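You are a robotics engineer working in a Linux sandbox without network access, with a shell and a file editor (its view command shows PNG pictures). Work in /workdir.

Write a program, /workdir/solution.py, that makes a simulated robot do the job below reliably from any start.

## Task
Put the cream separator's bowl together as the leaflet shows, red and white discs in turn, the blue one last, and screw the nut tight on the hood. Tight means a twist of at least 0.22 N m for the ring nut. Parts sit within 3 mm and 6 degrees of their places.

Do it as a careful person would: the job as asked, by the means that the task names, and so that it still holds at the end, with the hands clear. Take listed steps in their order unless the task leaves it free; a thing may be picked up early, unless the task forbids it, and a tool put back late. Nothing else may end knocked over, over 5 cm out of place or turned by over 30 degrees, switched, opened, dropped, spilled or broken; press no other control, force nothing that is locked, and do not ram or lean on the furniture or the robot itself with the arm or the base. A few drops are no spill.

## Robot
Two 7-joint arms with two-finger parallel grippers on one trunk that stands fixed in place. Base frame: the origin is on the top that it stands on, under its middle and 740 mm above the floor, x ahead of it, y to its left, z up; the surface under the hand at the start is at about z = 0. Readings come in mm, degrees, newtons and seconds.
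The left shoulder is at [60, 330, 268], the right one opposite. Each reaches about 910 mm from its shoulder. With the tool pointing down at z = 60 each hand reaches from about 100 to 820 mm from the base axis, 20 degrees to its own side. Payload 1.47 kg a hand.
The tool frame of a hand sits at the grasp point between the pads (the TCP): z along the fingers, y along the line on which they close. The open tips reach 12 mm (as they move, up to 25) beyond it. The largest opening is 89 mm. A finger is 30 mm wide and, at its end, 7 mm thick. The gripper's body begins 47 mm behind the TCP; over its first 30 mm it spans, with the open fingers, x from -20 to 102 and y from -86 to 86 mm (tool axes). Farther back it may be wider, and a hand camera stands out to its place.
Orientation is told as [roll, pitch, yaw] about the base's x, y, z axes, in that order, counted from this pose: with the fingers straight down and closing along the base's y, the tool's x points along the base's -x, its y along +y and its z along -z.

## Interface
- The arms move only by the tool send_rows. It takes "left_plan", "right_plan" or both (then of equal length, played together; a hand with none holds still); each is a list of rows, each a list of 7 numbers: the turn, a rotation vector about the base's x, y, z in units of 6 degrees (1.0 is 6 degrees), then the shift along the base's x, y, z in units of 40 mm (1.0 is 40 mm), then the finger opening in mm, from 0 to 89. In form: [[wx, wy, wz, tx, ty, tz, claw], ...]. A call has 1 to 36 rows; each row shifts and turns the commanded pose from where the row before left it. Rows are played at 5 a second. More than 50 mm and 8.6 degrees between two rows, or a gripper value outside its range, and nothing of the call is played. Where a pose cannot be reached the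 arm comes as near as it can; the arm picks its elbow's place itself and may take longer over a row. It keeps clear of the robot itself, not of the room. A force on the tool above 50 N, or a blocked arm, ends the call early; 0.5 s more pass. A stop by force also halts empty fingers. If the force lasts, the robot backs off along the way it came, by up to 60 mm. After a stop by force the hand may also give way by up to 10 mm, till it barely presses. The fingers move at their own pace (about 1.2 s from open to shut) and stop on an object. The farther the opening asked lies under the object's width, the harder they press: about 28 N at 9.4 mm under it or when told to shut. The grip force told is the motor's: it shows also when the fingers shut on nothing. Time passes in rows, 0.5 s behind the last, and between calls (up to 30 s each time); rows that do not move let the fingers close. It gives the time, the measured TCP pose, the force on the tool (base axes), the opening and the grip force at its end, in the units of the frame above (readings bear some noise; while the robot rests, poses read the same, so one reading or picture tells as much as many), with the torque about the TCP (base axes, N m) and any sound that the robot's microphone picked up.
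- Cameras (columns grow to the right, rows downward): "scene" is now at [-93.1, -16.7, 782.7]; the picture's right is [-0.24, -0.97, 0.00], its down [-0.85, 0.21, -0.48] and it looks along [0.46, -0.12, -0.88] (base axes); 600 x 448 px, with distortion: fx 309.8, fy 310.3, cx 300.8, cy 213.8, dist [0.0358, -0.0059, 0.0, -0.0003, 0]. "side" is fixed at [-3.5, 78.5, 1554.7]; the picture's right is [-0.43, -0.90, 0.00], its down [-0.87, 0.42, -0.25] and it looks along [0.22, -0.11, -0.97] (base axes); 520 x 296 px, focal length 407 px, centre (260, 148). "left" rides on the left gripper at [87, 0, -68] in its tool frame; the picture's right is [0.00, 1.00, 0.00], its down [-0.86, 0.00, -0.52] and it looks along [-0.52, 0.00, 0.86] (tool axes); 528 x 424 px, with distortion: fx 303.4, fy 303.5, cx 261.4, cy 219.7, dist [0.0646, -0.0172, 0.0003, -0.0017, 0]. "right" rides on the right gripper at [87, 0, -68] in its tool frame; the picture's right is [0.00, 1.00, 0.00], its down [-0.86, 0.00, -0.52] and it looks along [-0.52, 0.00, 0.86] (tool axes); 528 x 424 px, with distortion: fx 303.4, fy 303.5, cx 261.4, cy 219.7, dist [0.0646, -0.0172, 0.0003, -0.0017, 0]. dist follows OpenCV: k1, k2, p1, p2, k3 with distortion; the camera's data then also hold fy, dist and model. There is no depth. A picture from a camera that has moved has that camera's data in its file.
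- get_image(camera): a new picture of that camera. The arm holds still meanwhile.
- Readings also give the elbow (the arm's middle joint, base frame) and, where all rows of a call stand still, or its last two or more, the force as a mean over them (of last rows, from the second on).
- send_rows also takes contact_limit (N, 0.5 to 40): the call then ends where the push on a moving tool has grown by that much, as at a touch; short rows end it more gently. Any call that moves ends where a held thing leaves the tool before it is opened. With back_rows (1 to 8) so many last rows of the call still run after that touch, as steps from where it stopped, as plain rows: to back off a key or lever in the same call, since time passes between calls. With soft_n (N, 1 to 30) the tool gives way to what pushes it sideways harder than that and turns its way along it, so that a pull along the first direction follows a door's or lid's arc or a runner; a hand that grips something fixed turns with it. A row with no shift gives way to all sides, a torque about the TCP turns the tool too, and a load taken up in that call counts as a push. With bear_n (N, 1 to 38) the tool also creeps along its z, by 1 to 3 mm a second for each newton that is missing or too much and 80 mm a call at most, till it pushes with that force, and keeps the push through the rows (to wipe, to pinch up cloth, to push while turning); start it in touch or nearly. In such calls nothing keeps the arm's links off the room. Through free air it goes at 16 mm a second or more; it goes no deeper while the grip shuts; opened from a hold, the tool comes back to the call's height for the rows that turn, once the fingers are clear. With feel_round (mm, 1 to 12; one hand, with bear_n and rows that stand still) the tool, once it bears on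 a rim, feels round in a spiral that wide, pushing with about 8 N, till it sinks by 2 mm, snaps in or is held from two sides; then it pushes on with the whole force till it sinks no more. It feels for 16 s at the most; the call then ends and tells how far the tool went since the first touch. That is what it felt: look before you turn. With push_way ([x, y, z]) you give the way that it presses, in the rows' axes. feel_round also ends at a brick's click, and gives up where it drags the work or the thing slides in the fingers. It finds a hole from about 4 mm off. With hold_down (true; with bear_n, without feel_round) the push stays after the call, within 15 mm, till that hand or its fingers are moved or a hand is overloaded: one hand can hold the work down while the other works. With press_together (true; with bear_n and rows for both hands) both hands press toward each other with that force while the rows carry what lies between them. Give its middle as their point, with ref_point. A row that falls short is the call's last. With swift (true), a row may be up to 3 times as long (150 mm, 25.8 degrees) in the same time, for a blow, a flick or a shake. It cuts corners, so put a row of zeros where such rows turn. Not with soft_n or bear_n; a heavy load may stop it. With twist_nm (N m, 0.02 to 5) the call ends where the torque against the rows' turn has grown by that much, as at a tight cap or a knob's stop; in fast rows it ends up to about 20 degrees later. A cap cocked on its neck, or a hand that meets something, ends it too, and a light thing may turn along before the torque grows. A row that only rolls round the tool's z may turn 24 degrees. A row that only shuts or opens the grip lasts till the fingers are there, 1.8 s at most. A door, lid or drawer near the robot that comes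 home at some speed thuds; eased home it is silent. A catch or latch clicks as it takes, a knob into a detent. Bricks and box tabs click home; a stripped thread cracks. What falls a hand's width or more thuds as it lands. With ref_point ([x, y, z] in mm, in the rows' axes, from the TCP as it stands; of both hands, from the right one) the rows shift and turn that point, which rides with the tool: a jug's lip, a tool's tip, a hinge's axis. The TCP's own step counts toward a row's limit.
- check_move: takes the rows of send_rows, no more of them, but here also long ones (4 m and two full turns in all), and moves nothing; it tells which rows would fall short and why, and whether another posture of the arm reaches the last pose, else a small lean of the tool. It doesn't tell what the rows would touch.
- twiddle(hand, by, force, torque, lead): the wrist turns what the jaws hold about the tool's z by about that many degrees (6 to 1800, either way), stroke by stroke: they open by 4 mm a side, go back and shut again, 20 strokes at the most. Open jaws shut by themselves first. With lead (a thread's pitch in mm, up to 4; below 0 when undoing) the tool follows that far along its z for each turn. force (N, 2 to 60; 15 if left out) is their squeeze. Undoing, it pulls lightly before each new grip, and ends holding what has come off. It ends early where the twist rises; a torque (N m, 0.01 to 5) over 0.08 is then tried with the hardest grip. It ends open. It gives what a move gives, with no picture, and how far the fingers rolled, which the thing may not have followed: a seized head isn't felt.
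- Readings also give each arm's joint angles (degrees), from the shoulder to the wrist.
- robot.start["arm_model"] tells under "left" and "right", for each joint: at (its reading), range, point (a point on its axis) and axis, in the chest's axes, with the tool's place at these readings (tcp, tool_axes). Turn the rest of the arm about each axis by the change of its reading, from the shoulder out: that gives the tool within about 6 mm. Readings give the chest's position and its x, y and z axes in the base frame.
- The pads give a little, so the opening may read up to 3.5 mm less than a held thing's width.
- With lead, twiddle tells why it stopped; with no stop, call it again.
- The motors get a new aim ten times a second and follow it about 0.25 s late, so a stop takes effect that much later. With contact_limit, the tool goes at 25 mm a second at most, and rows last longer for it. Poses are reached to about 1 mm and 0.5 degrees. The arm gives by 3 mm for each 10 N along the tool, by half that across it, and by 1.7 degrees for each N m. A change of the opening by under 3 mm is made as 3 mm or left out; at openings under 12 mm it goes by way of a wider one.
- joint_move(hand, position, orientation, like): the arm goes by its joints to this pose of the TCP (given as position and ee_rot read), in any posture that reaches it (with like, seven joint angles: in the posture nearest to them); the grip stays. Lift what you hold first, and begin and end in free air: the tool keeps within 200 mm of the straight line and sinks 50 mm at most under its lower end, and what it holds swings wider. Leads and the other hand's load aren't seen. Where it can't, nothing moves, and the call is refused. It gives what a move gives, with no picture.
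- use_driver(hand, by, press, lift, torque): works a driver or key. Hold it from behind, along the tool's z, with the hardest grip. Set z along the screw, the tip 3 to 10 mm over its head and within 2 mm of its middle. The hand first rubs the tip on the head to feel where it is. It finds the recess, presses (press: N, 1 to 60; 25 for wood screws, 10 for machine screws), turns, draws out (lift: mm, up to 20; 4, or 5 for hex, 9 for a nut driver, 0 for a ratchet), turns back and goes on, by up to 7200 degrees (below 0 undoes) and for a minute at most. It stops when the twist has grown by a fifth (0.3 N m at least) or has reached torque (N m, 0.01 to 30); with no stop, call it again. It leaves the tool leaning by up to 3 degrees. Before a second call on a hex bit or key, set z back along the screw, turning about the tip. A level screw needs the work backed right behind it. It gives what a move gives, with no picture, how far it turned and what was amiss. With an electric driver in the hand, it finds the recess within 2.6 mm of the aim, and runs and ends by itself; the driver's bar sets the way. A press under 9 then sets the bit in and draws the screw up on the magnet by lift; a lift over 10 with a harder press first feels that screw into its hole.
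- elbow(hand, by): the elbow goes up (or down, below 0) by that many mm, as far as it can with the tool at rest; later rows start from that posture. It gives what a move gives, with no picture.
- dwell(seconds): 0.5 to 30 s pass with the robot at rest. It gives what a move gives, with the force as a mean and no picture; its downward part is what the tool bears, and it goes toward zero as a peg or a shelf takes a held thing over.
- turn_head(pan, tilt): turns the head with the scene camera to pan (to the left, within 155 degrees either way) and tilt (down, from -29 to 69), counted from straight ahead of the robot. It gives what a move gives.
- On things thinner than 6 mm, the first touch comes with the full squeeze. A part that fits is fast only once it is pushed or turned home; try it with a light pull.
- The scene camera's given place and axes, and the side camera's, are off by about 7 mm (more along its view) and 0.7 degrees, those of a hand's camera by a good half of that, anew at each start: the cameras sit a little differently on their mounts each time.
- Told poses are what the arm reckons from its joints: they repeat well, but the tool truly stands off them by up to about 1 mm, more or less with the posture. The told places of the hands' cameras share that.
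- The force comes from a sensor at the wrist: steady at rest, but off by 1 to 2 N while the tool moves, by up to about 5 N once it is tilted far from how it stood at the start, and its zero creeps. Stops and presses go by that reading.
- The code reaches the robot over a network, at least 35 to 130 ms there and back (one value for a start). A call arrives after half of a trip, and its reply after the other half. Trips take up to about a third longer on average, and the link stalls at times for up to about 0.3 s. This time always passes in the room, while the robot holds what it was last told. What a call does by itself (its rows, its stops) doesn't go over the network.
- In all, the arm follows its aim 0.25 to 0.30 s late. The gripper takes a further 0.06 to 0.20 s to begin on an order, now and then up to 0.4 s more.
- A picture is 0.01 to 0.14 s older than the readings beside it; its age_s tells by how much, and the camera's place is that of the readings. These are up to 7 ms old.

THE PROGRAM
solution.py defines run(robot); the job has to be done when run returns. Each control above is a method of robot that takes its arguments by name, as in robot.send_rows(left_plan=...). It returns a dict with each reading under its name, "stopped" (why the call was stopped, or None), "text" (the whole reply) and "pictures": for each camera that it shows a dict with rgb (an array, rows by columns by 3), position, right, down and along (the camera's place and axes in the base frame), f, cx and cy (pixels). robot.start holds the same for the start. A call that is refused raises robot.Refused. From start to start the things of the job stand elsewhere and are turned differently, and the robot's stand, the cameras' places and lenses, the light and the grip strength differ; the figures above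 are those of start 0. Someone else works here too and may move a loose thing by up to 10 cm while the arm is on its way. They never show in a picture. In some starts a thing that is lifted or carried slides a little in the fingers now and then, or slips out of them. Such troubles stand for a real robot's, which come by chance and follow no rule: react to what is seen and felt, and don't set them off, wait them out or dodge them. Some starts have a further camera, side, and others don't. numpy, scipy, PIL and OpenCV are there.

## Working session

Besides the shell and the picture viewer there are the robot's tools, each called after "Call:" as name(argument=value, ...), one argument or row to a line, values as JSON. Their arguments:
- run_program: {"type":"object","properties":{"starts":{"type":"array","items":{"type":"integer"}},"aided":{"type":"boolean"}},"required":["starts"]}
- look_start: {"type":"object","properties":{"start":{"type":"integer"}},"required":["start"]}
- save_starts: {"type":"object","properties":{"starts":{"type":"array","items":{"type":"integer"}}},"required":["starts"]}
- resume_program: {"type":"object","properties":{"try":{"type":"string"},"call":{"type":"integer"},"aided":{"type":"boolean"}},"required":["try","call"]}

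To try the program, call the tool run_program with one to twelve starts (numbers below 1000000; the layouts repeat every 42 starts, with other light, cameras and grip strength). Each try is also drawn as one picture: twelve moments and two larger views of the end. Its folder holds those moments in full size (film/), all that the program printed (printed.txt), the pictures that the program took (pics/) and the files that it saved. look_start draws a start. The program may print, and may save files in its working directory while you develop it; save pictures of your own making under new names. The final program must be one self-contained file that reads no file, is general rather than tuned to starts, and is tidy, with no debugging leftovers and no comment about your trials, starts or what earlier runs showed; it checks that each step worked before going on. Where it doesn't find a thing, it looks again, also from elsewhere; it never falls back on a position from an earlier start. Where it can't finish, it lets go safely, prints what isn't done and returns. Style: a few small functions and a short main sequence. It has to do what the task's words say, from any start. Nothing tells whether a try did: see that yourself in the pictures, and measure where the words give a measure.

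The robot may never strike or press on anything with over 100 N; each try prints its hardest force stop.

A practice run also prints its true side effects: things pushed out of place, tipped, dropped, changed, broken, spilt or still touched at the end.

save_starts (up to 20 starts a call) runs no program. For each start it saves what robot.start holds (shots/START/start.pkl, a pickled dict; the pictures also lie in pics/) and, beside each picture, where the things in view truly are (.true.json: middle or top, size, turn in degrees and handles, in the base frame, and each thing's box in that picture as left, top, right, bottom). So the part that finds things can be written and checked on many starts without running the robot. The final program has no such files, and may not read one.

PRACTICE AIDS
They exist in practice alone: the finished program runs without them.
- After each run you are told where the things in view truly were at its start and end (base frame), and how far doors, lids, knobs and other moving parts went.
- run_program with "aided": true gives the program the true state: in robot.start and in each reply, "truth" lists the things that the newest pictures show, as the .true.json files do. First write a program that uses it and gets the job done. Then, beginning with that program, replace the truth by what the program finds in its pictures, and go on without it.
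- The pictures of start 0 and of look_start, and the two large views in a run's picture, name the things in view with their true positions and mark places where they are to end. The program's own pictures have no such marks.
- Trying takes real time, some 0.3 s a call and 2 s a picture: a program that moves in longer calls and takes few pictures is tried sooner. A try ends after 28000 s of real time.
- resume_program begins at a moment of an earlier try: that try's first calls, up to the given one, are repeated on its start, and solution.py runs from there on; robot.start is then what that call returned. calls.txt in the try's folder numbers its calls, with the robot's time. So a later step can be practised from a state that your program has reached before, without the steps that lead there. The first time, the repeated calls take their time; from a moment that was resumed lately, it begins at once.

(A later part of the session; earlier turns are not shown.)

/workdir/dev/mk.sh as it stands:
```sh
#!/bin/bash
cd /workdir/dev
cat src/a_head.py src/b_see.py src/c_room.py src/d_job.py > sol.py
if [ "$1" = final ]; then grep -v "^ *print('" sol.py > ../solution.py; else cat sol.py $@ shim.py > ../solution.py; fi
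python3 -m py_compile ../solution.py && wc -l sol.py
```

Call:
run_program(
  starts=[30,31,32,33,34,35,36,37,38,39,40,41],
)

```text
start 30: the program ran to its end; ended at 784 s after 365 calls; force stops 0; side effects: none; picture: runs/039_start30/film.png
truly, at the start (base frame, mm): sealing ring middle [189.0, -198.0, 4.0], turned -97.0 degrees; disc carrier middle [305.0, -68.0, 42.0], turned -52.0 degrees; ribbed disc middle [147.0, -1.0, 13.0], turned -71.0 degrees; smooth disc middle [505.0, -162.0, 13.0], turned 150.0 degrees; ribbed disc middle [614.0, -332.0, 13.0], turned 87.0 degrees; smooth disc middle [268.0, 136.0, 13.0], turned -102.0 degrees; ribbed disc middle [164.0, 213.0, 13.0], turned -64.0 degrees; smooth disc middle [523.0, -557.0, 13.0], turned -61.0 degrees; cream disc middle [337.0, 277.0, 18.0], turned -89.0 degrees; bowl hood middle [352.0, -330.0, 52.0], turned 34.0 degrees; ring nut middle [431.0, -35.0, 8.0], turned -117.0 degrees; separator leaflet middle [589.0, 34.0, 133.0], turned -48.0 degrees
truly, at the end (base frame, mm): sealing ring middle [374.0, -191.0, 24.0], turned -42.0 degrees; disc carrier middle [375.0, -191.0, 76.0], turned -74.0 degrees; ribbed disc middle [376.0, -191.0, 55.0], turned -86.0 degrees; smooth disc middle [376.0, -191.0, 79.0], turned 154.0 degrees; ribbed disc middle [376.0, -190.0, 87.0], turned 105.0 degrees; smooth disc middle [376.0, -191.0, 63.0], turned -116.0 degrees; ribbed disc middle [375.0, -191.0, 71.0], turned 11.0 degrees; smooth disc middle [376.0, -191.0, 95.0], turned -12.0 degrees; cream disc middle [375.0, -191.0, 107.0], turned -147.0 degrees; bowl hood middle [375.0, -192.0, 80.0], turned 58.0 degrees; ring nut middle [375.0, -191.0, 140.0], turned 140.0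 degrees

start 31: the program ran to its end; ended at 740 s after 338 calls; force stops 0; side effects: none; picture: runs/039_start31/film.png
truly, at the start (base frame, mm): sealing ring middle [137.0, -37.0, 4.0], turned 57.0 degrees; disc carrier middle [403.0, 78.0, 42.0], turned 152.0 degrees; ribbed disc middle [528.0, 150.0, 13.0], turned 48.0 degrees; smooth disc middle [390.0, -308.0, 13.0], turned -155.0 degrees; ribbed disc middle [541.0, -429.0, 13.0], turned 47.0 degrees; smooth disc middle [287.0, 110.0, 13.0], turned -52.0 degrees; ribbed disc middle [439.0, 359.0, 13.0], turned 96.0 degrees; smooth disc middle [349.0, -569.0, 13.0], turned 146.0 degrees; cream disc middle [568.0, 283.0, 18.0], turned 129.0 degrees; bowl hood middle [248.0, -251.0, 52.0], turned -126.0 degrees; ring nut middle [469.0, -141.0, 8.0], turned 174.0 degrees; separator leaflet middle [624.0, -150.0, 133.0], turned -90.0 degrees
truly, at the end (base frame, mm): sealing ring middle [330.0, -150.0, 24.0], turned 107.0 degrees; disc carrier middle [330.0, -150.0, 76.0], turned 126.0 degrees; ribbed disc middle [330.0, -151.0, 55.0], turned 80.0 degrees; smooth disc middle [329.0, -150.0, 63.0], turned -125.0 degrees; ribbed disc middle [330.0, -151.0, 87.0], turned 152.0 degrees; smooth disc middle [329.0, -151.0, 79.0], turned -69.0 degrees; ribbed disc middle [330.0, -150.0, 71.0], turned 30.0 degrees; smooth disc middle [330.0, -151.0, 95.0], turned -141.0 degrees; cream disc middle [329.0, -151.0, 107.0], turned 74.0 degrees; bowl hood middle [331.0, -150.0, 80.0], turned -105.0 degrees; ring nut middle [330.0, -150.0, 140.0], turned -20.0 degrees

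start 32: the program ran to its end; ended at 460 s after 305 calls; force stops 0; side effects: none; picture: runs/039_start32/film.png
truly, at the start (base frame, mm): sealing ring middle [26.0, -161.0, 4.0], turned -160.0 degrees; disc carrier middle [350.0, -152.0, 42.0], turned 73.0 degrees; ribbed disc middle [251.0, -9.0, 13.0], turned -81.0 degrees; smooth disc middle [358.0, -515.0, 13.0], turned -162.0 degrees; ribbed disc middle [577.0, -507.0, 13.0], turned -138.0 degrees; smooth disc middle [160.0, -153.0, 13.0], turned 94.0 degrees; ribbed disc middle [172.0, 129.0, 13.0], turned 159.0 degrees; smooth disc middle [134.0, -586.0, 13.0], turned -4.0 degrees; cream disc middle [564.0, 112.0, 18.0], turned -61.0 degrees; bowl hood middle [237.0, -460.0, 52.0], turned 107.0 degrees; ring nut middle [484.0, -456.0, 8.0], turned 115.0 degrees; separator leaflet middle [555.0, -187.0, 133.0], turned -89.0 degrees
truly, at the end (base frame, mm): sealing ring middle [-36.0, -208.0, 4.0], turned -154.0 degrees; disc carrier middle [350.0, -152.0, 42.0], turned 73.0 degrees; ribbed disc middle [251.0, -9.0, 13.0], turned -81.0 degrees; smooth disc middle [358.0, -515.0, 13.0], turned -162.0 degrees; ribbed disc middle [577.0, -507.0, 13.0], turned -138.0 degrees; smooth disc middle [160.0, -153.0, 13.0], turned 94.0 degrees; ribbed disc middle [172.0, 129.0, 13.0], turned 159.0 degrees; smooth disc middle [134.0, -586.0, 13.0], turned -4.0 degrees; cream disc middle [564.0, 112.0, 18.0], turned -61.0 degrees; bowl hood middle [237.0, -460.0, 52.0], turned 107.0 degrees; ring nut middle [484.0, -456.0, 8.0], turned 115.0 degrees
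Not done: the sealing ring doesn't go on. Still to go on: sealing ring, disc carrier, red disc, white disc, red disc, white disc, red disc, white disc, blue disc, hood, ring nut.

start 33: the program ran to its end; ended at 847 s after 408 calls; force stops 0; side effects: none; picture: runs/039_start33/film.png
truly, at the start (base frame, mm): sealing ring middle [101.0, -145.0, 4.0], turned -120.0 degrees; disc carrier middle [463.0, -133.0, 42.0], turned 4.0 degrees; ribbed disc middle [319.0, 79.0, 13.0], turned -122.0 degrees; smooth disc middle [353.0, -439.0, 13.0], turned 160.0 degrees; ribbed disc middle [452.0, -274.0, 13.0], turned 60.0 degrees; smooth disc middle [454.0, 50.0, 13.0], turned -78.0 degrees; ribbed disc middle [337.0, 269.0, 13.0], turned 31.0 degrees; smooth disc middle [535.0, -596.0, 13.0], turned 71.0 degrees; cream disc middle [497.0, 156.0, 18.0], turned 3.0 degrees; bowl hood middle [204.0, -342.0, 52.0], turned 102.0 degrees; ring nut middle [165.0, -460.0, 8.0], turned -147.0 degrees; separator leaflet middle [639.0, -148.0, 133.0], turned -89.0 degrees
truly, at the end (base frame, mm): sealing ring middle [330.0, -200.0, 24.0], turned -46.0 degrees; disc carrier middle [330.0, -200.0, 76.0], turned 3.0 degrees; ribbed disc middle [330.0, -200.0, 71.0], turned -140.0 degrees; smooth disc middle [329.0, -200.0, 63.0], turned -154.0 degrees; ribbed disc middle [330.0, -199.0, 55.0], turned 67.0 degrees; smooth disc middle [331.0, -199.0, 79.0], turned -105.0 degrees; ribbed disc middle [330.0, -199.0, 87.0], turned -47.0 degrees; smooth disc middle [330.0, -199.0, 95.0], turned 127.0 degrees; cream disc middle [329.0, -200.0, 107.0], turned -53.0 degrees; bowl hood middle [329.0, -201.0, 80.0], turned 131.0 degrees; ring nut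 middle [330.0, -200.0, 140.0], turned -157.0 degrees

start 34: the program ran to its end; ended at 834 s after 398 calls; force stops 0; side effects: none; picture: runs/039_start34/film.png
truly, at the start (base frame, mm): sealing ring middle [300.0, -5.0, 4.0], turned -115.0 degrees; disc carrier middle [177.0, -130.0, 42.0], turned 164.0 degrees; ribbed disc middle [376.0, 299.0, 13.0], turned 24.0 degrees; smooth disc middle [282.0, -309.0, 13.0], turned 5.0 degrees; ribbed disc middle [196.0, -504.0, 13.0], turned 95.0 degrees; smooth disc middle [532.0, 157.0, 13.0], turned 94.0 degrees; ribbed disc middle [109.0, 6.0, 13.0], turned -106.0 degrees; smooth disc middle [503.0, -543.0, 13.0], turned 32.0 degrees; cream disc middle [376.0, 136.0, 18.0], turned -153.0 degrees; bowl hood middle [445.0, -305.0, 52.0], turned 116.0 degrees; ring nut middle [386.0, -456.0, 8.0], turned -98.0 degrees; separator leaflet middle [624.0, -159.0, 133.0], turned -89.0 degrees
truly, at the end (base frame, mm): sealing ring middle [330.0, -150.0, 24.0], turned -81.0 degrees; disc carrier middle [330.0, -150.0, 76.0], turned 142.0 degrees; ribbed disc middle [330.0, -151.0, 71.0], turned -55.0 degrees; smooth disc middle [330.0, -150.0, 63.0], turned -6.0 degrees; ribbed disc middle [331.0, -150.0, 87.0], turned 152.0 degrees; smooth disc middle [330.0, -150.0, 79.0], turned 53.0 degrees; ribbed disc middle [330.0, -150.0, 55.0], turned -82.0 degrees; smooth disc middle [330.0, -150.0, 95.0], turned 91.0 degrees; cream disc middle [330.0, -150.0, 107.0], turned 178.0 degrees; bowl hood middle [330.0, -150.0, 80.0], turned 146.0 degrees; ring nut middle [330.0, -150.0, 140.0], turned -126.0 degrees

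start 35: the program ran to its end; ended at 730 s after 337 calls; force stops 0; side effects: none; picture: runs/039_start35/film.png
truly, at the start (base frame, mm): sealing ring middle [277.0, 193.0, 4.0], turned -121.0 degrees; disc carrier middle [435.0, -108.0, 42.0], turned 66.0 degrees; ribbed disc middle [283.0, 369.0, 13.0], turned -137.0 degrees; smooth disc middle [317.0, -360.0, 13.0], turned 91.0 degrees; ribbed disc middle [453.0, -260.0, 13.0], turned -112.0 degrees; smooth disc middle [442.0, 270.0, 13.0], turned -157.0 degrees; ribbed disc middle [431.0, 412.0, 13.0], turned 44.0 degrees; smooth disc middle [531.0, -387.0, 13.0], turned 5.0 degrees; cream disc middle [451.0, 118.0, 18.0], turned -82.0 degrees; bowl hood middle [186.0, 21.0, 52.0], turned 6.0 degrees; ring nut middle [584.0, -281.0, 8.0], turned -70.0 degrees; separator leaflet middle [656.0, 20.0, 133.0], turned -91.0 degrees
truly, at the end (base frame, mm): sealing ring middle [331.0, 0.0, 24.0], turned -96.0 degrees; disc carrier middle [330.0, 0.0, 76.0], turned 86.0 degrees; ribbed disc middle [330.0, 1.0, 71.0], turned 163.0 degrees; smooth disc middle [330.0, 1.0, 79.0], turned 149.0 degrees; ribbed disc middle [330.0, 0.0, 87.0], turned -71.0 degrees; smooth disc middle [330.0, 0.0, 95.0], turned 162.0 degrees; ribbed disc middle [330.0, 0.0, 55.0], turned -16.0 degrees; smooth disc middle [330.0, 0.0, 63.0], turned 62.0 degrees; cream disc middle [330.0, 0.0, 107.0], turned -105.0 degrees; bowl hood middle [330.0, -1.0, 80.0], turned 24.0 degrees; ring nut middle [330.0, 0.0, 140.0], turned -52.0 degrees

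start 36: the program ran to its end; ended at 776 s after 364 calls; force stops 0; side effects: none; picture: runs/039_start36/film.png
truly, at the start (base frame, mm): sealing ring middle [230.0, 195.0, 4.0], turned 116.0 degrees; disc carrier middle [560.0, 423.0, 42.0], turned -28.0 degrees; ribbed disc middle [267.0, 354.0, 13.0], turned -163.0 degrees; smooth disc middle [112.0, -49.0, 13.0], turned 109.0 degrees; ribbed disc middle [329.0, -24.0, 13.0], turned 20.0 degrees; smooth disc middle [429.0, 412.0, 13.0], turned -164.0 degrees; ribbed disc middle [301.0, 496.0, 13.0], turned 168.0 degrees; smooth disc middle [371.0, -298.0, 13.0], turned 143.0 degrees; cream disc middle [457.0, 589.0, 18.0], turned -175.0 degrees; bowl hood middle [427.0, 225.0, 52.0], turned -88.0 degrees; ring nut middle [397.0, -168.0, 8.0], turned 137.0 degrees; separator leaflet middle [608.0, 107.0, 133.0], turned -94.0 degrees
truly, at the end (base frame, mm): sealing ring middle [330.0, 100.0, 24.0], turned 97.0 degrees; disc carrier middle [330.0, 100.0, 76.0], turned -110.0 degrees; ribbed disc middle [330.0, 100.0, 55.0], turned 149.0 degrees; ribbed disc middle [330.0, 100.0, 87.0], turned 29.0 degrees; smooth disc middle [331.0, 100.0, 63.0], turned 141.0 degrees; ribbed disc middle [330.0, 99.0, 71.0], turned 94.0 degrees; smooth disc middle [330.0, 99.0, 95.0], turned -165.0 degrees; cream disc middle [330.0, 100.0, 107.0], turned 111.0 degrees; bowl hood middle [330.0, 100.0, 80.0], turned -114.0 degrees; ring nut middle [330.0, 100.0, 140.0], turned 76.0 degrees

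start 37: the program ran to its end; ended at 750 s after 338 calls; force stops 0; side effects: none; picture: runs/039_start37/film.png
truly, at the start (base frame, mm): sealing ring middle [179.0, 261.0, 4.0], turned 15.0 degrees; disc carrier middle [240.0, 123.0, 42.0], turned -48.0 degrees; ribbed disc middle [314.0, 291.0, 13.0], turned 66.0 degrees; smooth disc middle [277.0, -256.0, 13.0], turned 99.0 degrees; ribbed disc middle [439.0, -197.0, 13.0], turned 11.0 degrees; smooth disc middle [492.0, 264.0, 13.0], turned -82.0 degrees; ribbed disc middle [265.0, 422.0, 13.0], turned -154.0 degrees; smooth disc middle [371.0, -465.0, 13.0], turned 159.0 degrees; cream disc middle [626.0, 291.0, 18.0], turned -148.0 degrees; bowl hood middle [405.0, 126.0, 52.0], turned -18.0 degrees; ring nut middle [505.0, -454.0, 8.0], turned 152.0 degrees; separator leaflet middle [648.0, -38.0, 133.0], turned -92.0 degrees
truly, at the end (base frame, mm): sealing ring middle [330.0, 0.0, 24.0], turned -27.0 degrees; disc carrier middle [330.0, 0.0, 76.0], turned -80.0 degrees; ribbed disc middle [331.0, 0.0, 55.0], turned 22.0 degrees; smooth disc middle [330.0, 0.0, 79.0], turned 118.0 degrees; ribbed disc middle [330.0, 0.0, 87.0], turned 43.0 degrees; smooth disc middle [330.0, -1.0, 95.0], turned -134.0 degrees; ribbed disc middle [330.0, 0.0, 71.0], turned 131.0 degrees; smooth disc middle [330.0, -1.0, 63.0], turned -129.0 degrees; cream disc middle [329.0, 0.0, 107.0], turned -165.0 degrees; bowl hood middle [330.0, 0.0, 80.0], turned -38.0 degrees; ring nut middle [330.0, 0.0, 140.0], turned 129.0 degrees

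start 38: the program ran to its end; ended at 870 s after 497 calls; force stops 0; side effects: none; picture: runs/039_start38/film.png
truly, at the start (base frame, mm): sealing ring middle [409.0, -294.0, 4.0], turned -111.0 degrees; disc carrier middle [120.0, -121.0, 42.0], turned -72.0 degrees; ribbed disc middle [217.0, -17.0, 13.0], turned -3.0 degrees; smooth disc middle [201.0, -703.0, 13.0], turned -96.0 degrees; ribbed disc middle [414.0, -426.0, 13.0], turned -70.0 degrees; smooth disc middle [235.0, -117.0, 13.0], turned -174.0 degrees; ribbed disc middle [173.0, 172.0, 13.0], turned -28.0 degrees; smooth disc middle [327.0, -687.0, 13.0], turned 62.0 degrees; cream disc middle [370.0, -67.0, 18.0], turned -13.0 degrees; bowl hood middle [280.0, -421.0, 52.0], turned -14.0 degrees; ring nut middle [178.0, -314.0, 8.0], turned 175.0 degrees; separator leaflet middle [587.0, -175.0, 133.0], turned -91.0 degrees
truly, at the end (base frame, mm): sealing ring middle [280.0, -250.0, 24.0], turned -105.0 degrees; disc carrier middle [280.0, -250.0, 76.0], turned -126.0 degrees; ribbed disc middle [280.0, -251.0, 71.0], turned -47.0 degrees; smooth disc middle [281.0, -250.0, 95.0], turned -7.0 degrees; ribbed disc middle [280.0, -251.0, 55.0], turned -35.0 degrees; smooth disc middle [280.0, -250.0, 63.0], turned 156.0 degrees; ribbed disc middle [279.0, -250.0, 87.0], turned 18.0 degrees; smooth disc middle [280.0, -250.0, 79.0], turned 135.0 degrees; cream disc middle [280.0, -250.0, 107.0], turned -33.0 degrees; bowl hood middle [280.0, -250.0, 80.0], turned 28.0 degrees; ring nut middle [178.0, -314.0, 8.0], turned 175.0 degrees
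Not done: the ring nut doesn't go on. Still to go on: ring nut.

start 39: the program ran to its end; ended at 750 s after 350 calls; force stops 0; side effects: none; picture: runs/039_start39/film.png
truly, at the start (base frame, mm): sealing ring middle [527.0, 149.0, 4.0], turned 9.0 degrees; disc carrier middle [201.0, -190.0, 42.0], turned 113.0 degrees; ribbed disc middle [392.0, 90.0, 13.0], turned 81.0 degrees; smooth disc middle [192.0, -381.0, 13.0], turned -160.0 degrees; ribbed disc middle [417.0, -403.0, 13.0], turned 47.0 degrees; smooth disc middle [455.0, -203.0, 13.0], turned -95.0 degrees; ribbed disc middle [381.0, 207.0, 13.0], turned 164.0 degrees; smooth disc middle [517.0, -649.0, 13.0], turned 125.0 degrees; cream disc middle [233.0, 153.0, 18.0], turned 106.0 degrees; bowl hood middle [369.0, -45.0, 52.0], turned 34.0 degrees; ring nut middle [289.0, -319.0, 8.0], turned 136.0 degrees; separator leaflet middle [624.0, -165.0, 133.0], turned -90.0 degrees
truly, at the end (base frame, mm): sealing ring middle [330.0, -200.0, 24.0], turned -62.0 degrees; disc carrier middle [330.0, -200.0, 76.0], turned 95.0 degrees; ribbed disc middle [331.0, -199.0, 71.0], turned 64.0 degrees; smooth disc middle [330.0, -199.0, 63.0], turned -114.0 degrees; ribbed disc middle [330.0, -200.0, 55.0], turned 86.0 degrees; smooth disc middle [330.0, -200.0, 79.0], turned -118.0 degrees; ribbed disc middle [330.0, -200.0, 87.0], turned 121.0 degrees; smooth disc middle [330.0, -199.0, 95.0], turned -173.0 degrees; cream disc middle [331.0, -200.0, 107.0], turned 61.0 degrees; bowl hood middle [330.0, -199.0, 80.0], turned 16.0 degrees; ring nut middle [330.0, -200.0, 140.0], turned 140.0 degrees

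start 40: the program ran to its end; ended at 855 s after 412 calls; force stops 0; side effects: none; picture: runs/039_start40/film.png
truly, at the start (base frame, mm): sealing ring middle [308.0, 3.0, 4.0], turned -64.0 degrees; disc carrier middle [438.0, -151.0, 42.0], turned 81.0 degrees; ribbed disc middle [303.0, 172.0, 13.0], turned 149.0 degrees; smooth disc middle [338.0, -341.0, 13.0], turned 154.0 degrees; ribbed disc middle [456.0, -391.0, 13.0], turned -118.0 degrees; smooth disc middle [580.0, 360.0, 13.0], turned -29.0 degrees; ribbed disc middle [374.0, 377.0, 13.0], turned 28.0 degrees; smooth disc middle [285.0, -540.0, 13.0], turned -109.0 degrees; cream disc middle [498.0, 247.0, 18.0], turned 5.0 degrees; bowl hood middle [187.0, -330.0, 52.0], turned 30.0 degrees; ring nut middle [221.0, -114.0, 8.0], turned -76.0 degrees; separator leaflet middle [645.0, -123.0, 133.0], turned -87.0 degrees
truly, at the end (base frame, mm): sealing ring middle [330.0, -100.0, 24.0], turned -55.0 degrees; disc carrier middle [330.0, -100.0, 76.0], turned 96.0 degrees; ribbed disc middle [330.0, -100.0, 71.0], turned 124.0 degrees; smooth disc middle [329.0, -100.0, 63.0], turned -165.0 degrees; ribbed disc middle [330.0, -100.0, 87.0], turned -142.0 degrees; smooth disc middle [330.0, -100.0, 79.0], turned -91.0 degrees; ribbed disc middle [329.0, -100.0, 55.0], turned -39.0 degrees; smooth disc middle [330.0, -100.0, 95.0], turned -25.0 degrees; cream disc middle [329.0, -101.0, 107.0], turned 11.0 degrees; bowl hood middle [330.0, -99.0, 80.0], turned 70.0 degrees; ring nut middle [330.0, -100.0, 140.0], turned 84.0 degrees

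start 41: the program ran to its end; ended at 804 s after 387 calls; force stops 0; side effects: none; picture: runs/039_start41/film.png
truly, at the start (base frame, mm): sealing ring middle [400.0, -37.0, 4.0], turned -125.0 degrees; disc carrier middle [405.0, 115.0, 42.0], turned -174.0 degrees; ribbed disc middle [293.0, 114.0, 13.0], turned 75.0 degrees; smooth disc middle [187.0, -155.0, 13.0], turned -37.0 degrees; ribbed disc middle [413.0, -296.0, 13.0], turned -161.0 degrees; smooth disc middle [155.0, 140.0, 13.0], turned -126.0 degrees; ribbed disc middle [241.0, 351.0, 13.0], turned 126.0 degrees; smooth disc middle [405.0, -191.0, 13.0], turned 180.0 degrees; cream disc middle [466.0, 434.0, 18.0], turned -127.0 degrees; bowl hood middle [134.0, -25.0, 52.0], turned -155.0 degrees; ring nut middle [370.0, -398.0, 8.0], turned -73.0 degrees; separator leaflet middle [582.0, -69.0, 133.0], turned -90.0 degrees
truly, at the end (base frame, mm): sealing ring middle [280.0, -50.0, 24.0], turned 63.0 degrees; disc carrier middle [280.0, -50.0, 76.0], turned 157.0 degrees; ribbed disc middle [280.0, -50.0, 55.0], turned 56.0 degrees; smooth disc middle [281.0, -50.0, 79.0], turned 20.0 degrees; ribbed disc middle [280.0, -50.0, 71.0], turned -160.0 degrees; smooth disc middle [279.0, -49.0, 63.0], turned -133.0 degrees; ribbed disc middle [280.0, -50.0, 87.0], turned 63.0 degrees; smooth disc middle [281.0, -50.0, 95.0], turned -161.0 degrees; cream disc middle [280.0, -50.0, 107.0], turned 159.0 degrees; bowl hood middle [280.0, -50.0, 80.0], turned -166.0 degrees; ring nut middle [280.0, -50.0, 140.0], turned -97.0 degrees
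```

View /workdir/runs/039_start32/film.png

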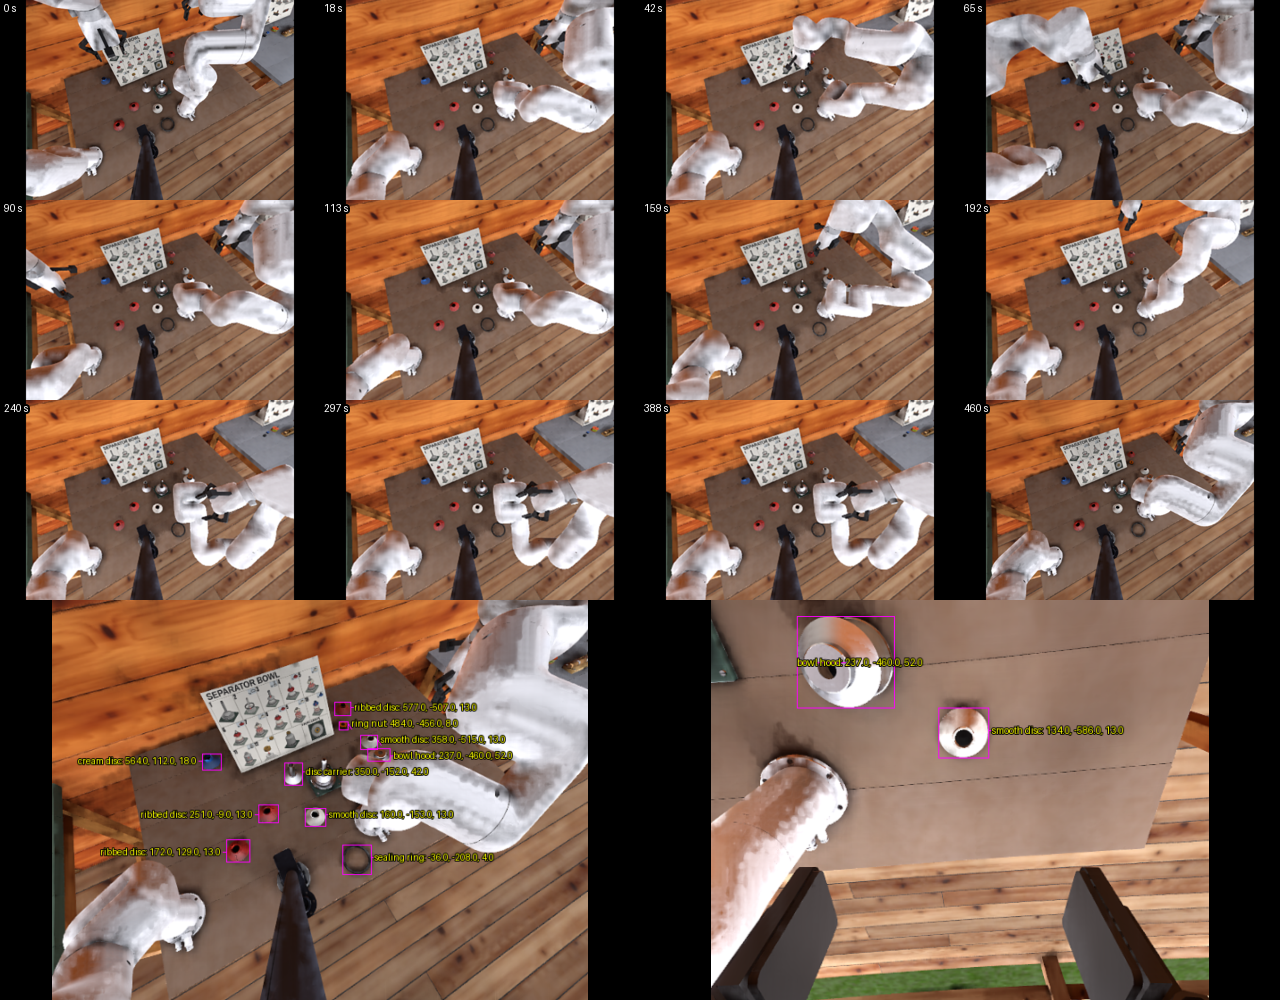

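View /workdir/runs/039_start38/film.png

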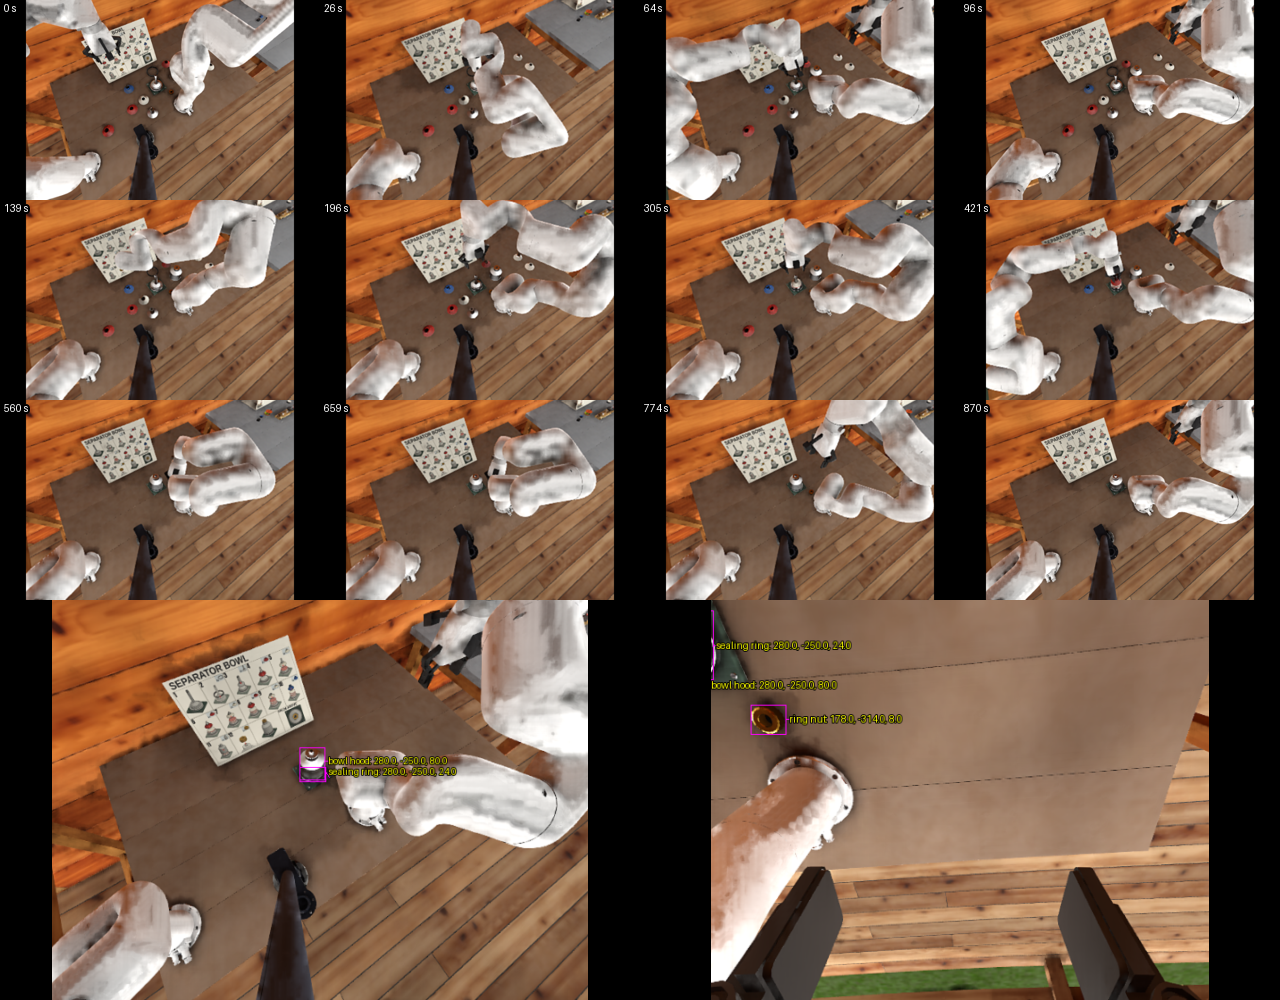

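```bash
cd /workdir/dev && cp ../solution.py final_039.py && cp -r src src_bak_039 && ./mk.sh
```

```text
1072 sol.py
```

Call:
run_program(
  starts=[32,38],
  aided=true,
)

```text
start 32: the program ran to its end; ended at 852 s after 405 calls; force stops 0; side effects: none; picture: runs/040_start32/film.png
truly, at the start (base frame, mm): sealing ring middle [26.0, -161.0, 4.0], turned -160.0 degrees; disc carrier middle [350.0, -152.0, 42.0], turned 73.0 degrees; ribbed disc middle [251.0, -9.0, 13.0], turned -81.0 degrees; smooth disc middle [358.0, -515.0, 13.0], turned -162.0 degrees; ribbed disc middle [577.0, -507.0, 13.0], turned -138.0 degrees; smooth disc middle [160.0, -153.0, 13.0], turned 94.0 degrees; ribbed disc middle [172.0, 129.0, 13.0], turned 159.0 degrees; smooth disc middle [134.0, -586.0, 13.0], turned -4.0 degrees; cream disc middle [564.0, 112.0, 18.0], turned -61.0 degrees; bowl hood middle [237.0, -460.0, 52.0], turned 107.0 degrees; ring nut middle [484.0, -456.0, 8.0], turned 115.0 degrees; separator leaflet middle [555.0, -187.0, 133.0], turned -89.0 degrees
truly, at the end (base frame, mm): sealing ring middle [280.0, -251.0, 24.0], turned -104.0 degrees; disc carrier middle [280.0, -250.0, 76.0], turned 58.0 degrees; ribbed disc middle [279.0, -250.0, 55.0], turned -122.0 degrees; smooth disc middle [280.0, -250.0, 63.0], turned -129.0 degrees; ribbed disc middle [280.0, -250.0, 87.0], turned -79.0 degrees; smooth disc middle [280.0, -249.0, 79.0], turned 54.0 degrees; ribbed disc middle [281.0, -250.0, 71.0], turned -153.0 degrees; smooth disc middle [280.0, -250.0, 95.0], turned 91.0 degrees; cream disc middle [280.0, -249.0, 107.0], turned -87.0 degrees; bowl hood middle [281.0, -250.0, 80.0], turned 163.0 degrees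; ring nut middle [280.0, -250.0, 140.0], turned 117.0 degrees

start 38: the program ran to its end; ended at 848 s after 480 calls; force stops 0; side effects: none; picture: runs/040_start38/film.png
truly, at the start (base frame, mm): sealing ring middle [409.0, -294.0, 4.0], turned -111.0 degrees; disc carrier middle [120.0, -121.0, 42.0], turned -72.0 degrees; ribbed disc middle [217.0, -17.0, 13.0], turned -3.0 degrees; smooth disc middle [201.0, -703.0, 13.0], turned -96.0 degrees; ribbed disc middle [414.0, -426.0, 13.0], turned -70.0 degrees; smooth disc middle [235.0, -117.0, 13.0], turned -174.0 degrees; ribbed disc middle [173.0, 172.0, 13.0], turned -28.0 degrees; smooth disc middle [327.0, -687.0, 13.0], turned 62.0 degrees; cream disc middle [370.0, -67.0, 18.0], turned -13.0 degrees; bowl hood middle [280.0, -421.0, 52.0], turned -14.0 degrees; ring nut middle [178.0, -314.0, 8.0], turned 175.0 degrees; separator leaflet middle [587.0, -175.0, 133.0], turned -91.0 degrees
truly, at the end (base frame, mm): sealing ring middle [280.0, -249.0, 24.0], turned -105.0 degrees; disc carrier middle [280.0, -250.0, 76.0], turned -125.0 degrees; ribbed disc middle [280.0, -251.0, 71.0], turned -48.0 degrees; smooth disc middle [280.0, -251.0, 79.0], turned -8.0 degrees; ribbed disc middle [280.0, -251.0, 55.0], turned -35.0 degrees; smooth disc middle [281.0, -251.0, 95.0], turned 156.0 degrees; ribbed disc middle [280.0, -250.0, 87.0], turned 19.0 degrees; smooth disc middle [280.0, -250.0, 63.0], turned 134.0 degrees; cream disc middle [281.0, -250.0, 107.0], turned -34.0 degrees; bowl hood middle [280.0, -249.0, 80.0], turned 30.0 degrees; ring nut middle [178.0, -314.0, 8.0], turned 175.0 degrees
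Not done: the ring nut doesn't go on. Still to go on: ring nut.
```

```bash
cd /workdir/runs && for r in 040_start32 040_start38; do echo == $r; grep -E "^(plan|seen|last look|cal)|short by|STOP|stopped" $r/log.txt | sed -E 's/ F \[[^]]*\]//; s/ E \[[^]]*\]//; s/(left|right) hand out of reach, approached as far as the arm can: //' | awk -v r=$r 'r~/32/ || /plan ring nut/{f=1} f' | head -22 | cut -c1-200; done
```

```text
== 040_start32
cal [  -1.1    2.5    2.8   -0.3   -0.2   -0.   279.7 -249.7] 0.9361909400876766
cal [  -8.2   -0.1    8.1   -0.1   -0.    -0.   280.3 -249.9] 0.9343312409464027
plan sealing ring [  43.5 -161.2    0. ] ev 3.3 [(-7, 'right', 45, 216), (-7, 'right', 45, 346), (-10, 'left', 45, 8)]
seen sealing ring [  24.8 -161.3    0. ] ev 5.9
last look sealing ring [  25.5 -161.7    0. ] ev 4.0
[89] travel>reach>follow t152 r [ 114.8 -135.4  264.2] [   0.3   44.9 -119.2] w 7.6 J [ 157 -115   -1  176  -52  114   72] row 5 (row 5: joint 2 at its end (1 is at the shoulder); short by 34.0 mm and
[91] travel>reach>follow t154 r [ 116.7 -136.   264.1] [  -0.1   45.  -119.4] w 7.6 J [ 174 -116    0  175  -55  127   81] row 1 (row 1: joint 1, 2 at its end (1 is at the shoulder); short by 32.0 mm 
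[92] travel>reach>follow t156 r [ 193.  -187.1  370.9] [  -0.1   44.7 -100. ] w 7.6 J [ 175 -116   12  149  -51  134   49] row 6 (row 6: joint 1, 2 at its end (1 is at the shoulder); short by 33.0 mm 
[94] travel>reach>follow t158 r [ 193.  -188.2  370.5] [  -0.1   44.8 -100. ] w 7.6 J [ 175 -116   12  149  -51  134   49] row 1 (row 1: joint 1, 2 at its end (1 is at the shoulder); short by 31.0 mm 
[95] travel>reach>follow t159 r [ 193.  -188.1  370.4] [  0.5  44.6 -99.1] w 7.6 J [ 175 -116   12  149  -51  134   49] row 1 (row 1: joint 1, 2 at its end (1 is at the shoulder); short by 39.0 mm and
[98] travel>reach>follow t163 r [ 152.8 -286.9  356.9] [ -0.3  44.5 -84.4] w 7.1 J [ 175 -116   27  143  -26  136   49] row 2 (row 2: joint 1, 2 at its end (1 is at the shoulder); short by 39.0 mm and
[99] travel>reach>follow t164 r [  99.6 -313.3  351.6] [ -0.1  44.9 -82. ] w 7.1 J [ 171 -113   30  145  -16  128   53] row 4 (row 4: the arm would meet the robot's body; short by 30.0 mm and 1.0 degr
[107] put_on>set_down>slide t178 r [390.2  13.  166.6] [  0.1  45.1 153.4] w 0.0 J [-50 -19 110 128 -37  50 113] heard: thud | stopped in row 1 (right hand): the held thing left the tool
plan sealing ring [387.1 -24.5   0. ] ev 3.6 [(10, 'right', 45, 163), (6, 'left', 45, 53), (5, 'left', 45, 183)]
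seen sealing ring [386.6 -24.7   0. ] ev 5.2
last look sealing ring [387.  -25.3   0. ] ev 4.6
[134] put_on>lower>slide t232 r [ 238.6 -262.1   60.2] [  0.   44.9 -79.9] w 7.6 J [  -9  -17  -12  172   42   58 -153] stopped in row 6 (right hand): CONTACT
plan disc carrier [ 349.3 -153.6    0. ] ev 4.1 [(27, 'right', 0, 211), (25, 'left', 0, 121), (23, 'right', -15, 211)]
seen disc carrier [ 350.1 -152.4    0. ] ev 5.0
last look disc carrier [ 350.1 -152.5    0. ] ev 5.0
[173] put_on>lower>slide t298 r [ 279.4 -249.7  143. ] [  -0.1   -0.1 -159.9] w 22.9 J [ 15 -46   6 168   5  57  -4] stopped in row 5 (right hand): CONTACT
[175] put_on>lower>slide t300 r [ 279.  -249.9  139.2] [  -0.1   -0.1 -160. ] w 22.9 J [ 15 -45   6 169   5  56  -4] stopped in row 1 (right hand): CONTACT
== 040_start38
plan ring nut [ 177.3 -314.7    0. ] ev 3.7 [(-86, 'right', 27, 317), (-86, 'right', -27, 127)]
seen ring nut [ 178.3 -315.3    0. ] ev 3.7
last look ring nut [ 178.4 -314.6    0. ] ev 3.8
[285] pick>grip>slide t513 r [ 188.3 -323.2   52.9] [  0.3  27.  -42.4] w 54.0 J [   8  -34  -31  177   -5   58 -149] stopped in row 2 (right hand): CONTACT
plan ring nut [ 177.8 -315.4    0. ] ev 3.4 [(-86, 'right', -27, 137), (-90, 'right', 27, 317)]
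seen ring nut [ 178.6 -315.2    0. ] ev 2.9
last look ring nut [ 178.3 -314.1    0. ] ev 2.6
[299] pick>grip>slide t538 r [ 186.4 -322.    49.6] [ -0.2 -27.  137. ] w 53.6 J [-27 -30  15 176  22  60  11] stopped in row 2 (right hand): CONTACT
plan ring nut [ 178.3 -315.2    0. ] ev 2.8 [(-90, 'right', 27, 307), (-90, 'right', -27, 127)]
seen ring nut [ 177.9 -315.     0. ] ev 4.0
last look ring nut [ 178.2 -314.2    0. ] ev 3.8
[313] pick>grip>slide t564 r [ 185.8 -324.3   51.9] [  0.2  27.2 -52.9] w 53.6 J [ -21  -33    1  178   17   59 -160] row 2 (row 2: the arm would meet the robot's body; short by 23.0 mm and 0.0 degree
plan ring nut [ 178.1 -315.2    0. ] ev 3.7 [(-90, 'right', -27, 127), (-94, 'right', 27, 307)]
seen ring nut [ 178.3 -314.9    0. ] ev 2.9
[326] pick>grip>slide t587 r [ 192.9 -334.8   94.4] [  0.  -27.  127.2] w 53.6 J [-37 -41  15 173  22  74  14] row 5 (row 5: the arm would meet the robot's body; short by 19.0 mm and 0.0 degrees)
last look ring nut [ 178.6 -314.4    0. ] ev 2.5
[328] pick>grip>slide t589 r [ 185.8 -325.3   62.7] [  0.  -27.  127.2] w 53.6 J [-34 -37  17 177  26  66  14] row 2 (row 2: the arm would meet the robot's body; short by 11.0 mm and 0.0 degrees)
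plan ring nut [ 178.  -315.3    0. ] ev 3.5 [(-94, 'right', 27, 307), (-94, 'right', -27, 127)]
seen ring nut [ 177.9 -315.1    0. ] ev 3.9
[340] pick>grip>slide t612 r [ 192.7 -335.1   94.3] [  0.3  27.3 -53. ] w 53.6 J [  -4  -43  -24  174   -1   70 -145] row 5 (row 5: the arm would meet the robot's body; short by 19.0 mm and 0.0 degree
last look ring nut [ 178.5 -314.6    0. ] ev 4.0
[342] pick>grip>slide t614 r [ 185.8 -325.3   64.6] [ -0.2  27.1 -53.2] w 53.6 J [  -3  -39  -25  178   -1   62 -146] row 2 (row 2: the arm would meet the robot's body; short by 13.0 mm and 0.0 degree
```

```bash
cd /workdir/runs && awk '/^plan sealing/{f=1} f' 040_start32/log.txt | head -46 | grep -E "^\[" | grep -v "view p" | sed -E 's/ F \[[^]]*\]//; s/(left|right) hand out of reach, approached as far as the arm can: row [0-9]+ //; s/ +/ /g; s/travel>reach>//' | cut -c1-150 | sed -n '1,16p;26,42p'; tail -n +68 039_start32/calls.txt | head -3 | cut -c1-200
```

```text
[78] follow t129 r [171.3 -92. 461.9] [ -0.2 30.7 -72.9] w 88.8 J [ 50 -52 -5 126 23 89 -58] E [ -63 -483 491] 
[79] follow t131 r [ 49.4 -162.7 394.2] [ 0. 38.5 -112.8] w 88.8 J [ 35 -103 10 149 29 97 -18] E [-188 -494 253] 
[80] follow t134 r [ 49.4 -162.4 394.4] [ 0. 38.5 -112.7] w 88.8 J [153 -81 4 147 -36 107 73] E [ 310 -460 365] right hand out of reach, approached as
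[81] follow t136 r [ -25.7 -158.9 200. ] [ 0.1 45. -144.6] w 88.8 J [137 -48 24 165 -22 82 122] E [ 180 -473 500] 
[83] pick>grip>slide t142 r [ -44.7 -157.7 74. ] [ 0. 45. -144.2] w 16.0 J [125 -19 36 169 -31 57 146] E [ 67 -394 559] 
[85] pick>grip>slide t146 r [ -7.5 -132.7 28.6] [ 0.1 45. -144.1] w 16.0 J [111 -7 35 171 -55 48 159] E [ 30 -336 564] 
[86] pick>grip>set_fingers t147 r [ -7.5 -132.6 28.7] [ 0. 45. -144.6] w 7.6 J [111 -7 35 171 -54 48 159] E [ 30 -335 564] 
[87] pick>lift>slide t148 r [ -7.8 -132.9 36.9] [ 0. 45. -144.6] w 7.6 J [112 -10 35 172 -51 48 156] E [ 36 -351 564] 
[88] pick>lift>slide t150 r [ -7.4 -132.7 193.9] [ -0.2 45.1 -144.6] w 7.6 J [132 -49 22 168 -27 77 119] E [ 171 -485 496] 
[89] follow t152 r [ 114.8 -135.4 264.2] [ 0.3 44.9 -119.2] w 7.6 J [ 157 -115 -1 176 -52 114 72] E [ 325 -442 190] (row 5: joint 2 at its end (1 is a
[90] follow t153 r [ 114.8 -135.5 264.5] [ 0.2 44.9 -119.3] w 7.6 J [ 157 -115 -1 176 -52 114 72] E [ 324 -442 190] right hand out of reach, approache
[91] follow t154 r [ 116.7 -136. 264.1] [ -0.1 45. -119.4] w 7.6 J [ 174 -116 0 175 -55 127 81] E [ 345 -361 188] (row 1: joint 1, 2 at its end (1 is 
[92] follow t156 r [ 193. -187.1 370.9] [ -0.1 44.7 -100. ] w 7.6 J [ 175 -116 12 149 -51 134 49] E [ 345 -364 188] (row 6: joint 1, 2 at its end (1 i
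[93] follow t157 r [ 192.7 -187. 370.8] [ -0.1 44.8 -100. ] w 7.6 J [ 175 -116 12 149 -51 134 49] E [ 345 -364 187] right hand out of reach, approache
[94] follow t158 r [ 193. -188.2 370.5] [ -0.1 44.8 -100. ] w 7.6 J [ 175 -116 12 149 -51 134 49] E [ 344 -365 187] (row 1: joint 1, 2 at its end (1 i
[95] follow t159 r [ 193. -188.1 370.4] [ 0.5 44.6 -99.1] w 7.6 J [ 175 -116 12 149 -51 134 49] E [ 345 -364 188] (row 1: joint 1, 2 at its end (1 is 
[105] follow t175 r [390. 13.1 193.3] [ 0. 45. 153.4] w 7.1 J [-36 -43 91 129 -2 44 86] E [ -71 -169 482] 
[106] follow t177 r [390.1 12.9 193.7] [ 0.1 45. 153.4] w 7.1 J [-46 -14 107 126 -40 55 113] E [ 38 -234 549] 
[107] put_on>set_down>slide t178 r [390.2 13. 166.6] [ 0.1 45.1 153.4] w 0.0 J [-50 -19 110 128 -37 50 113] E [ 26 -212 539] heard: thud | stopped in 
[108] let_go>release>set_fingers t180 r [390.3 12.7 166.4] [ 0.2 45.1 153.4] w 14.1 J [-50 -19 110 128 -37 50 113] E [ 26 -212 539] 
[109] set_down>let_go>slide t181 r [390.1 12.7 220.1] [ 0.1 45. 153.4] w 14.1 J [-41 -9 103 124 -43 60 113] E [ 50 -253 555] 
[110] set_down>let_go>set_fingers t183 r [390.1 12.8 220.1] [ 0.1 45.1 153.4] w 88.8 J [-41 -9 103 124 -43 60 113] E [ 49 -253 555] 
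[112] unflip>reach>follow t186 r [ 394. -280.3 304.4] [ 0. 22.7 151.5] w 88.8 J [-86 69 139 140 -62 103 92] E [ 112 -587 409] 
[113] unflip>reach>follow t188 r [ 394.4 -279.8 304.6] [ 0.1 22.7 151.5] w 88.8 J [-141 43 165 144 -32 67 65] E [ -59 -444 516] 
[114] unflip>reach>follow t190 r [ 406.2 -530.7 390.6] [ -0.3 0. 150.1] w 88.8 J [-132 33 125 103 -27 96 25] E [ 2 -460 530] 
[115] pick>travel>unflip t193 r [ 406.4 -530. 390.2] [ 0. 0.1 149.9] w 88.8 J [-30 -14 0 105 0 89 0] E [ 43 -319 565] 
[116] follow t195 r [ 383.5 -321.5 316.4] [ 0.1 17.4 155. ] w 88.8 J [-19 -47 19 144 8 65 19] E [-105 -256 504] 
[117] follow t197 r [ 357.5 -148.8 246.9] [ -0.3 33.8 159.7] w 88.8 J [ -8 -57 50 155 18 48 44] E [-160 -259 456] 
[118] follow t199 r [ 357.8 -149.4 247.2] [ -0.3 33.7 159.7] w 88.8 J [ 31 -38 15 154 -27 50 79] E [ -67 -390 530] 
68 113.0 s elbow
69 115.2 s send_rows
70 117.5 s send_rows
```

Call:
save_starts(
  starts=[30,31,32,33,34,35,36,37,38,39,40,41],
)

```text
shots/30: start.pkl, pics/000_scene.true.json, pics/000_right.true.json, pics/000_left.true.json, pics/000_side.true.json
shots/31: start.pkl, pics/000_scene.true.json, pics/000_right.true.json, pics/000_left.true.json, pics/000_side.true.json
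shots/32: start.pkl, pics/000_scene.true.json, pics/000_right.true.json, pics/000_left.true.json, pics/000_side.true.json
shots/33: start.pkl, pics/000_scene.true.json, pics/000_right.true.json, pics/000_left.true.json, pics/000_side.true.json
shots/34: start.pkl, pics/000_scene.true.json, pics/000_right.true.json, pics/000_left.true.json, pics/000_side.true.json
shots/35: start.pkl, pics/000_scene.true.json, pics/000_right.true.json, pics/000_left.true.json, pics/000_side.true.json
shots/36: start.pkl, pics/000_scene.true.json, pics/000_right.true.json, pics/000_left.true.json, pics/000_side.true.json
shots/37: start.pkl, pics/000_scene.true.json, pics/000_right.true.json, pics/000_left.true.json, pics/000_side.true.json
shots/38: start.pkl, pics/000_scene.true.json, pics/000_right.true.json, pics/000_left.true.json, pics/000_side.true.json
shots/39: start.pkl, pics/000_scene.true.json, pics/000_right.true.json, pics/000_left.true.json, pics/000_side.true.json
shots/40: start.pkl, pics/000_scene.true.json, pics/000_right.true.json, pics/000_left.true.json, pics/000_side.true.json
shots/41: start.pkl, pics/000_scene.true.json, pics/000_right.true.json, pics/000_left.true.json, pics/000_side.true.json
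```

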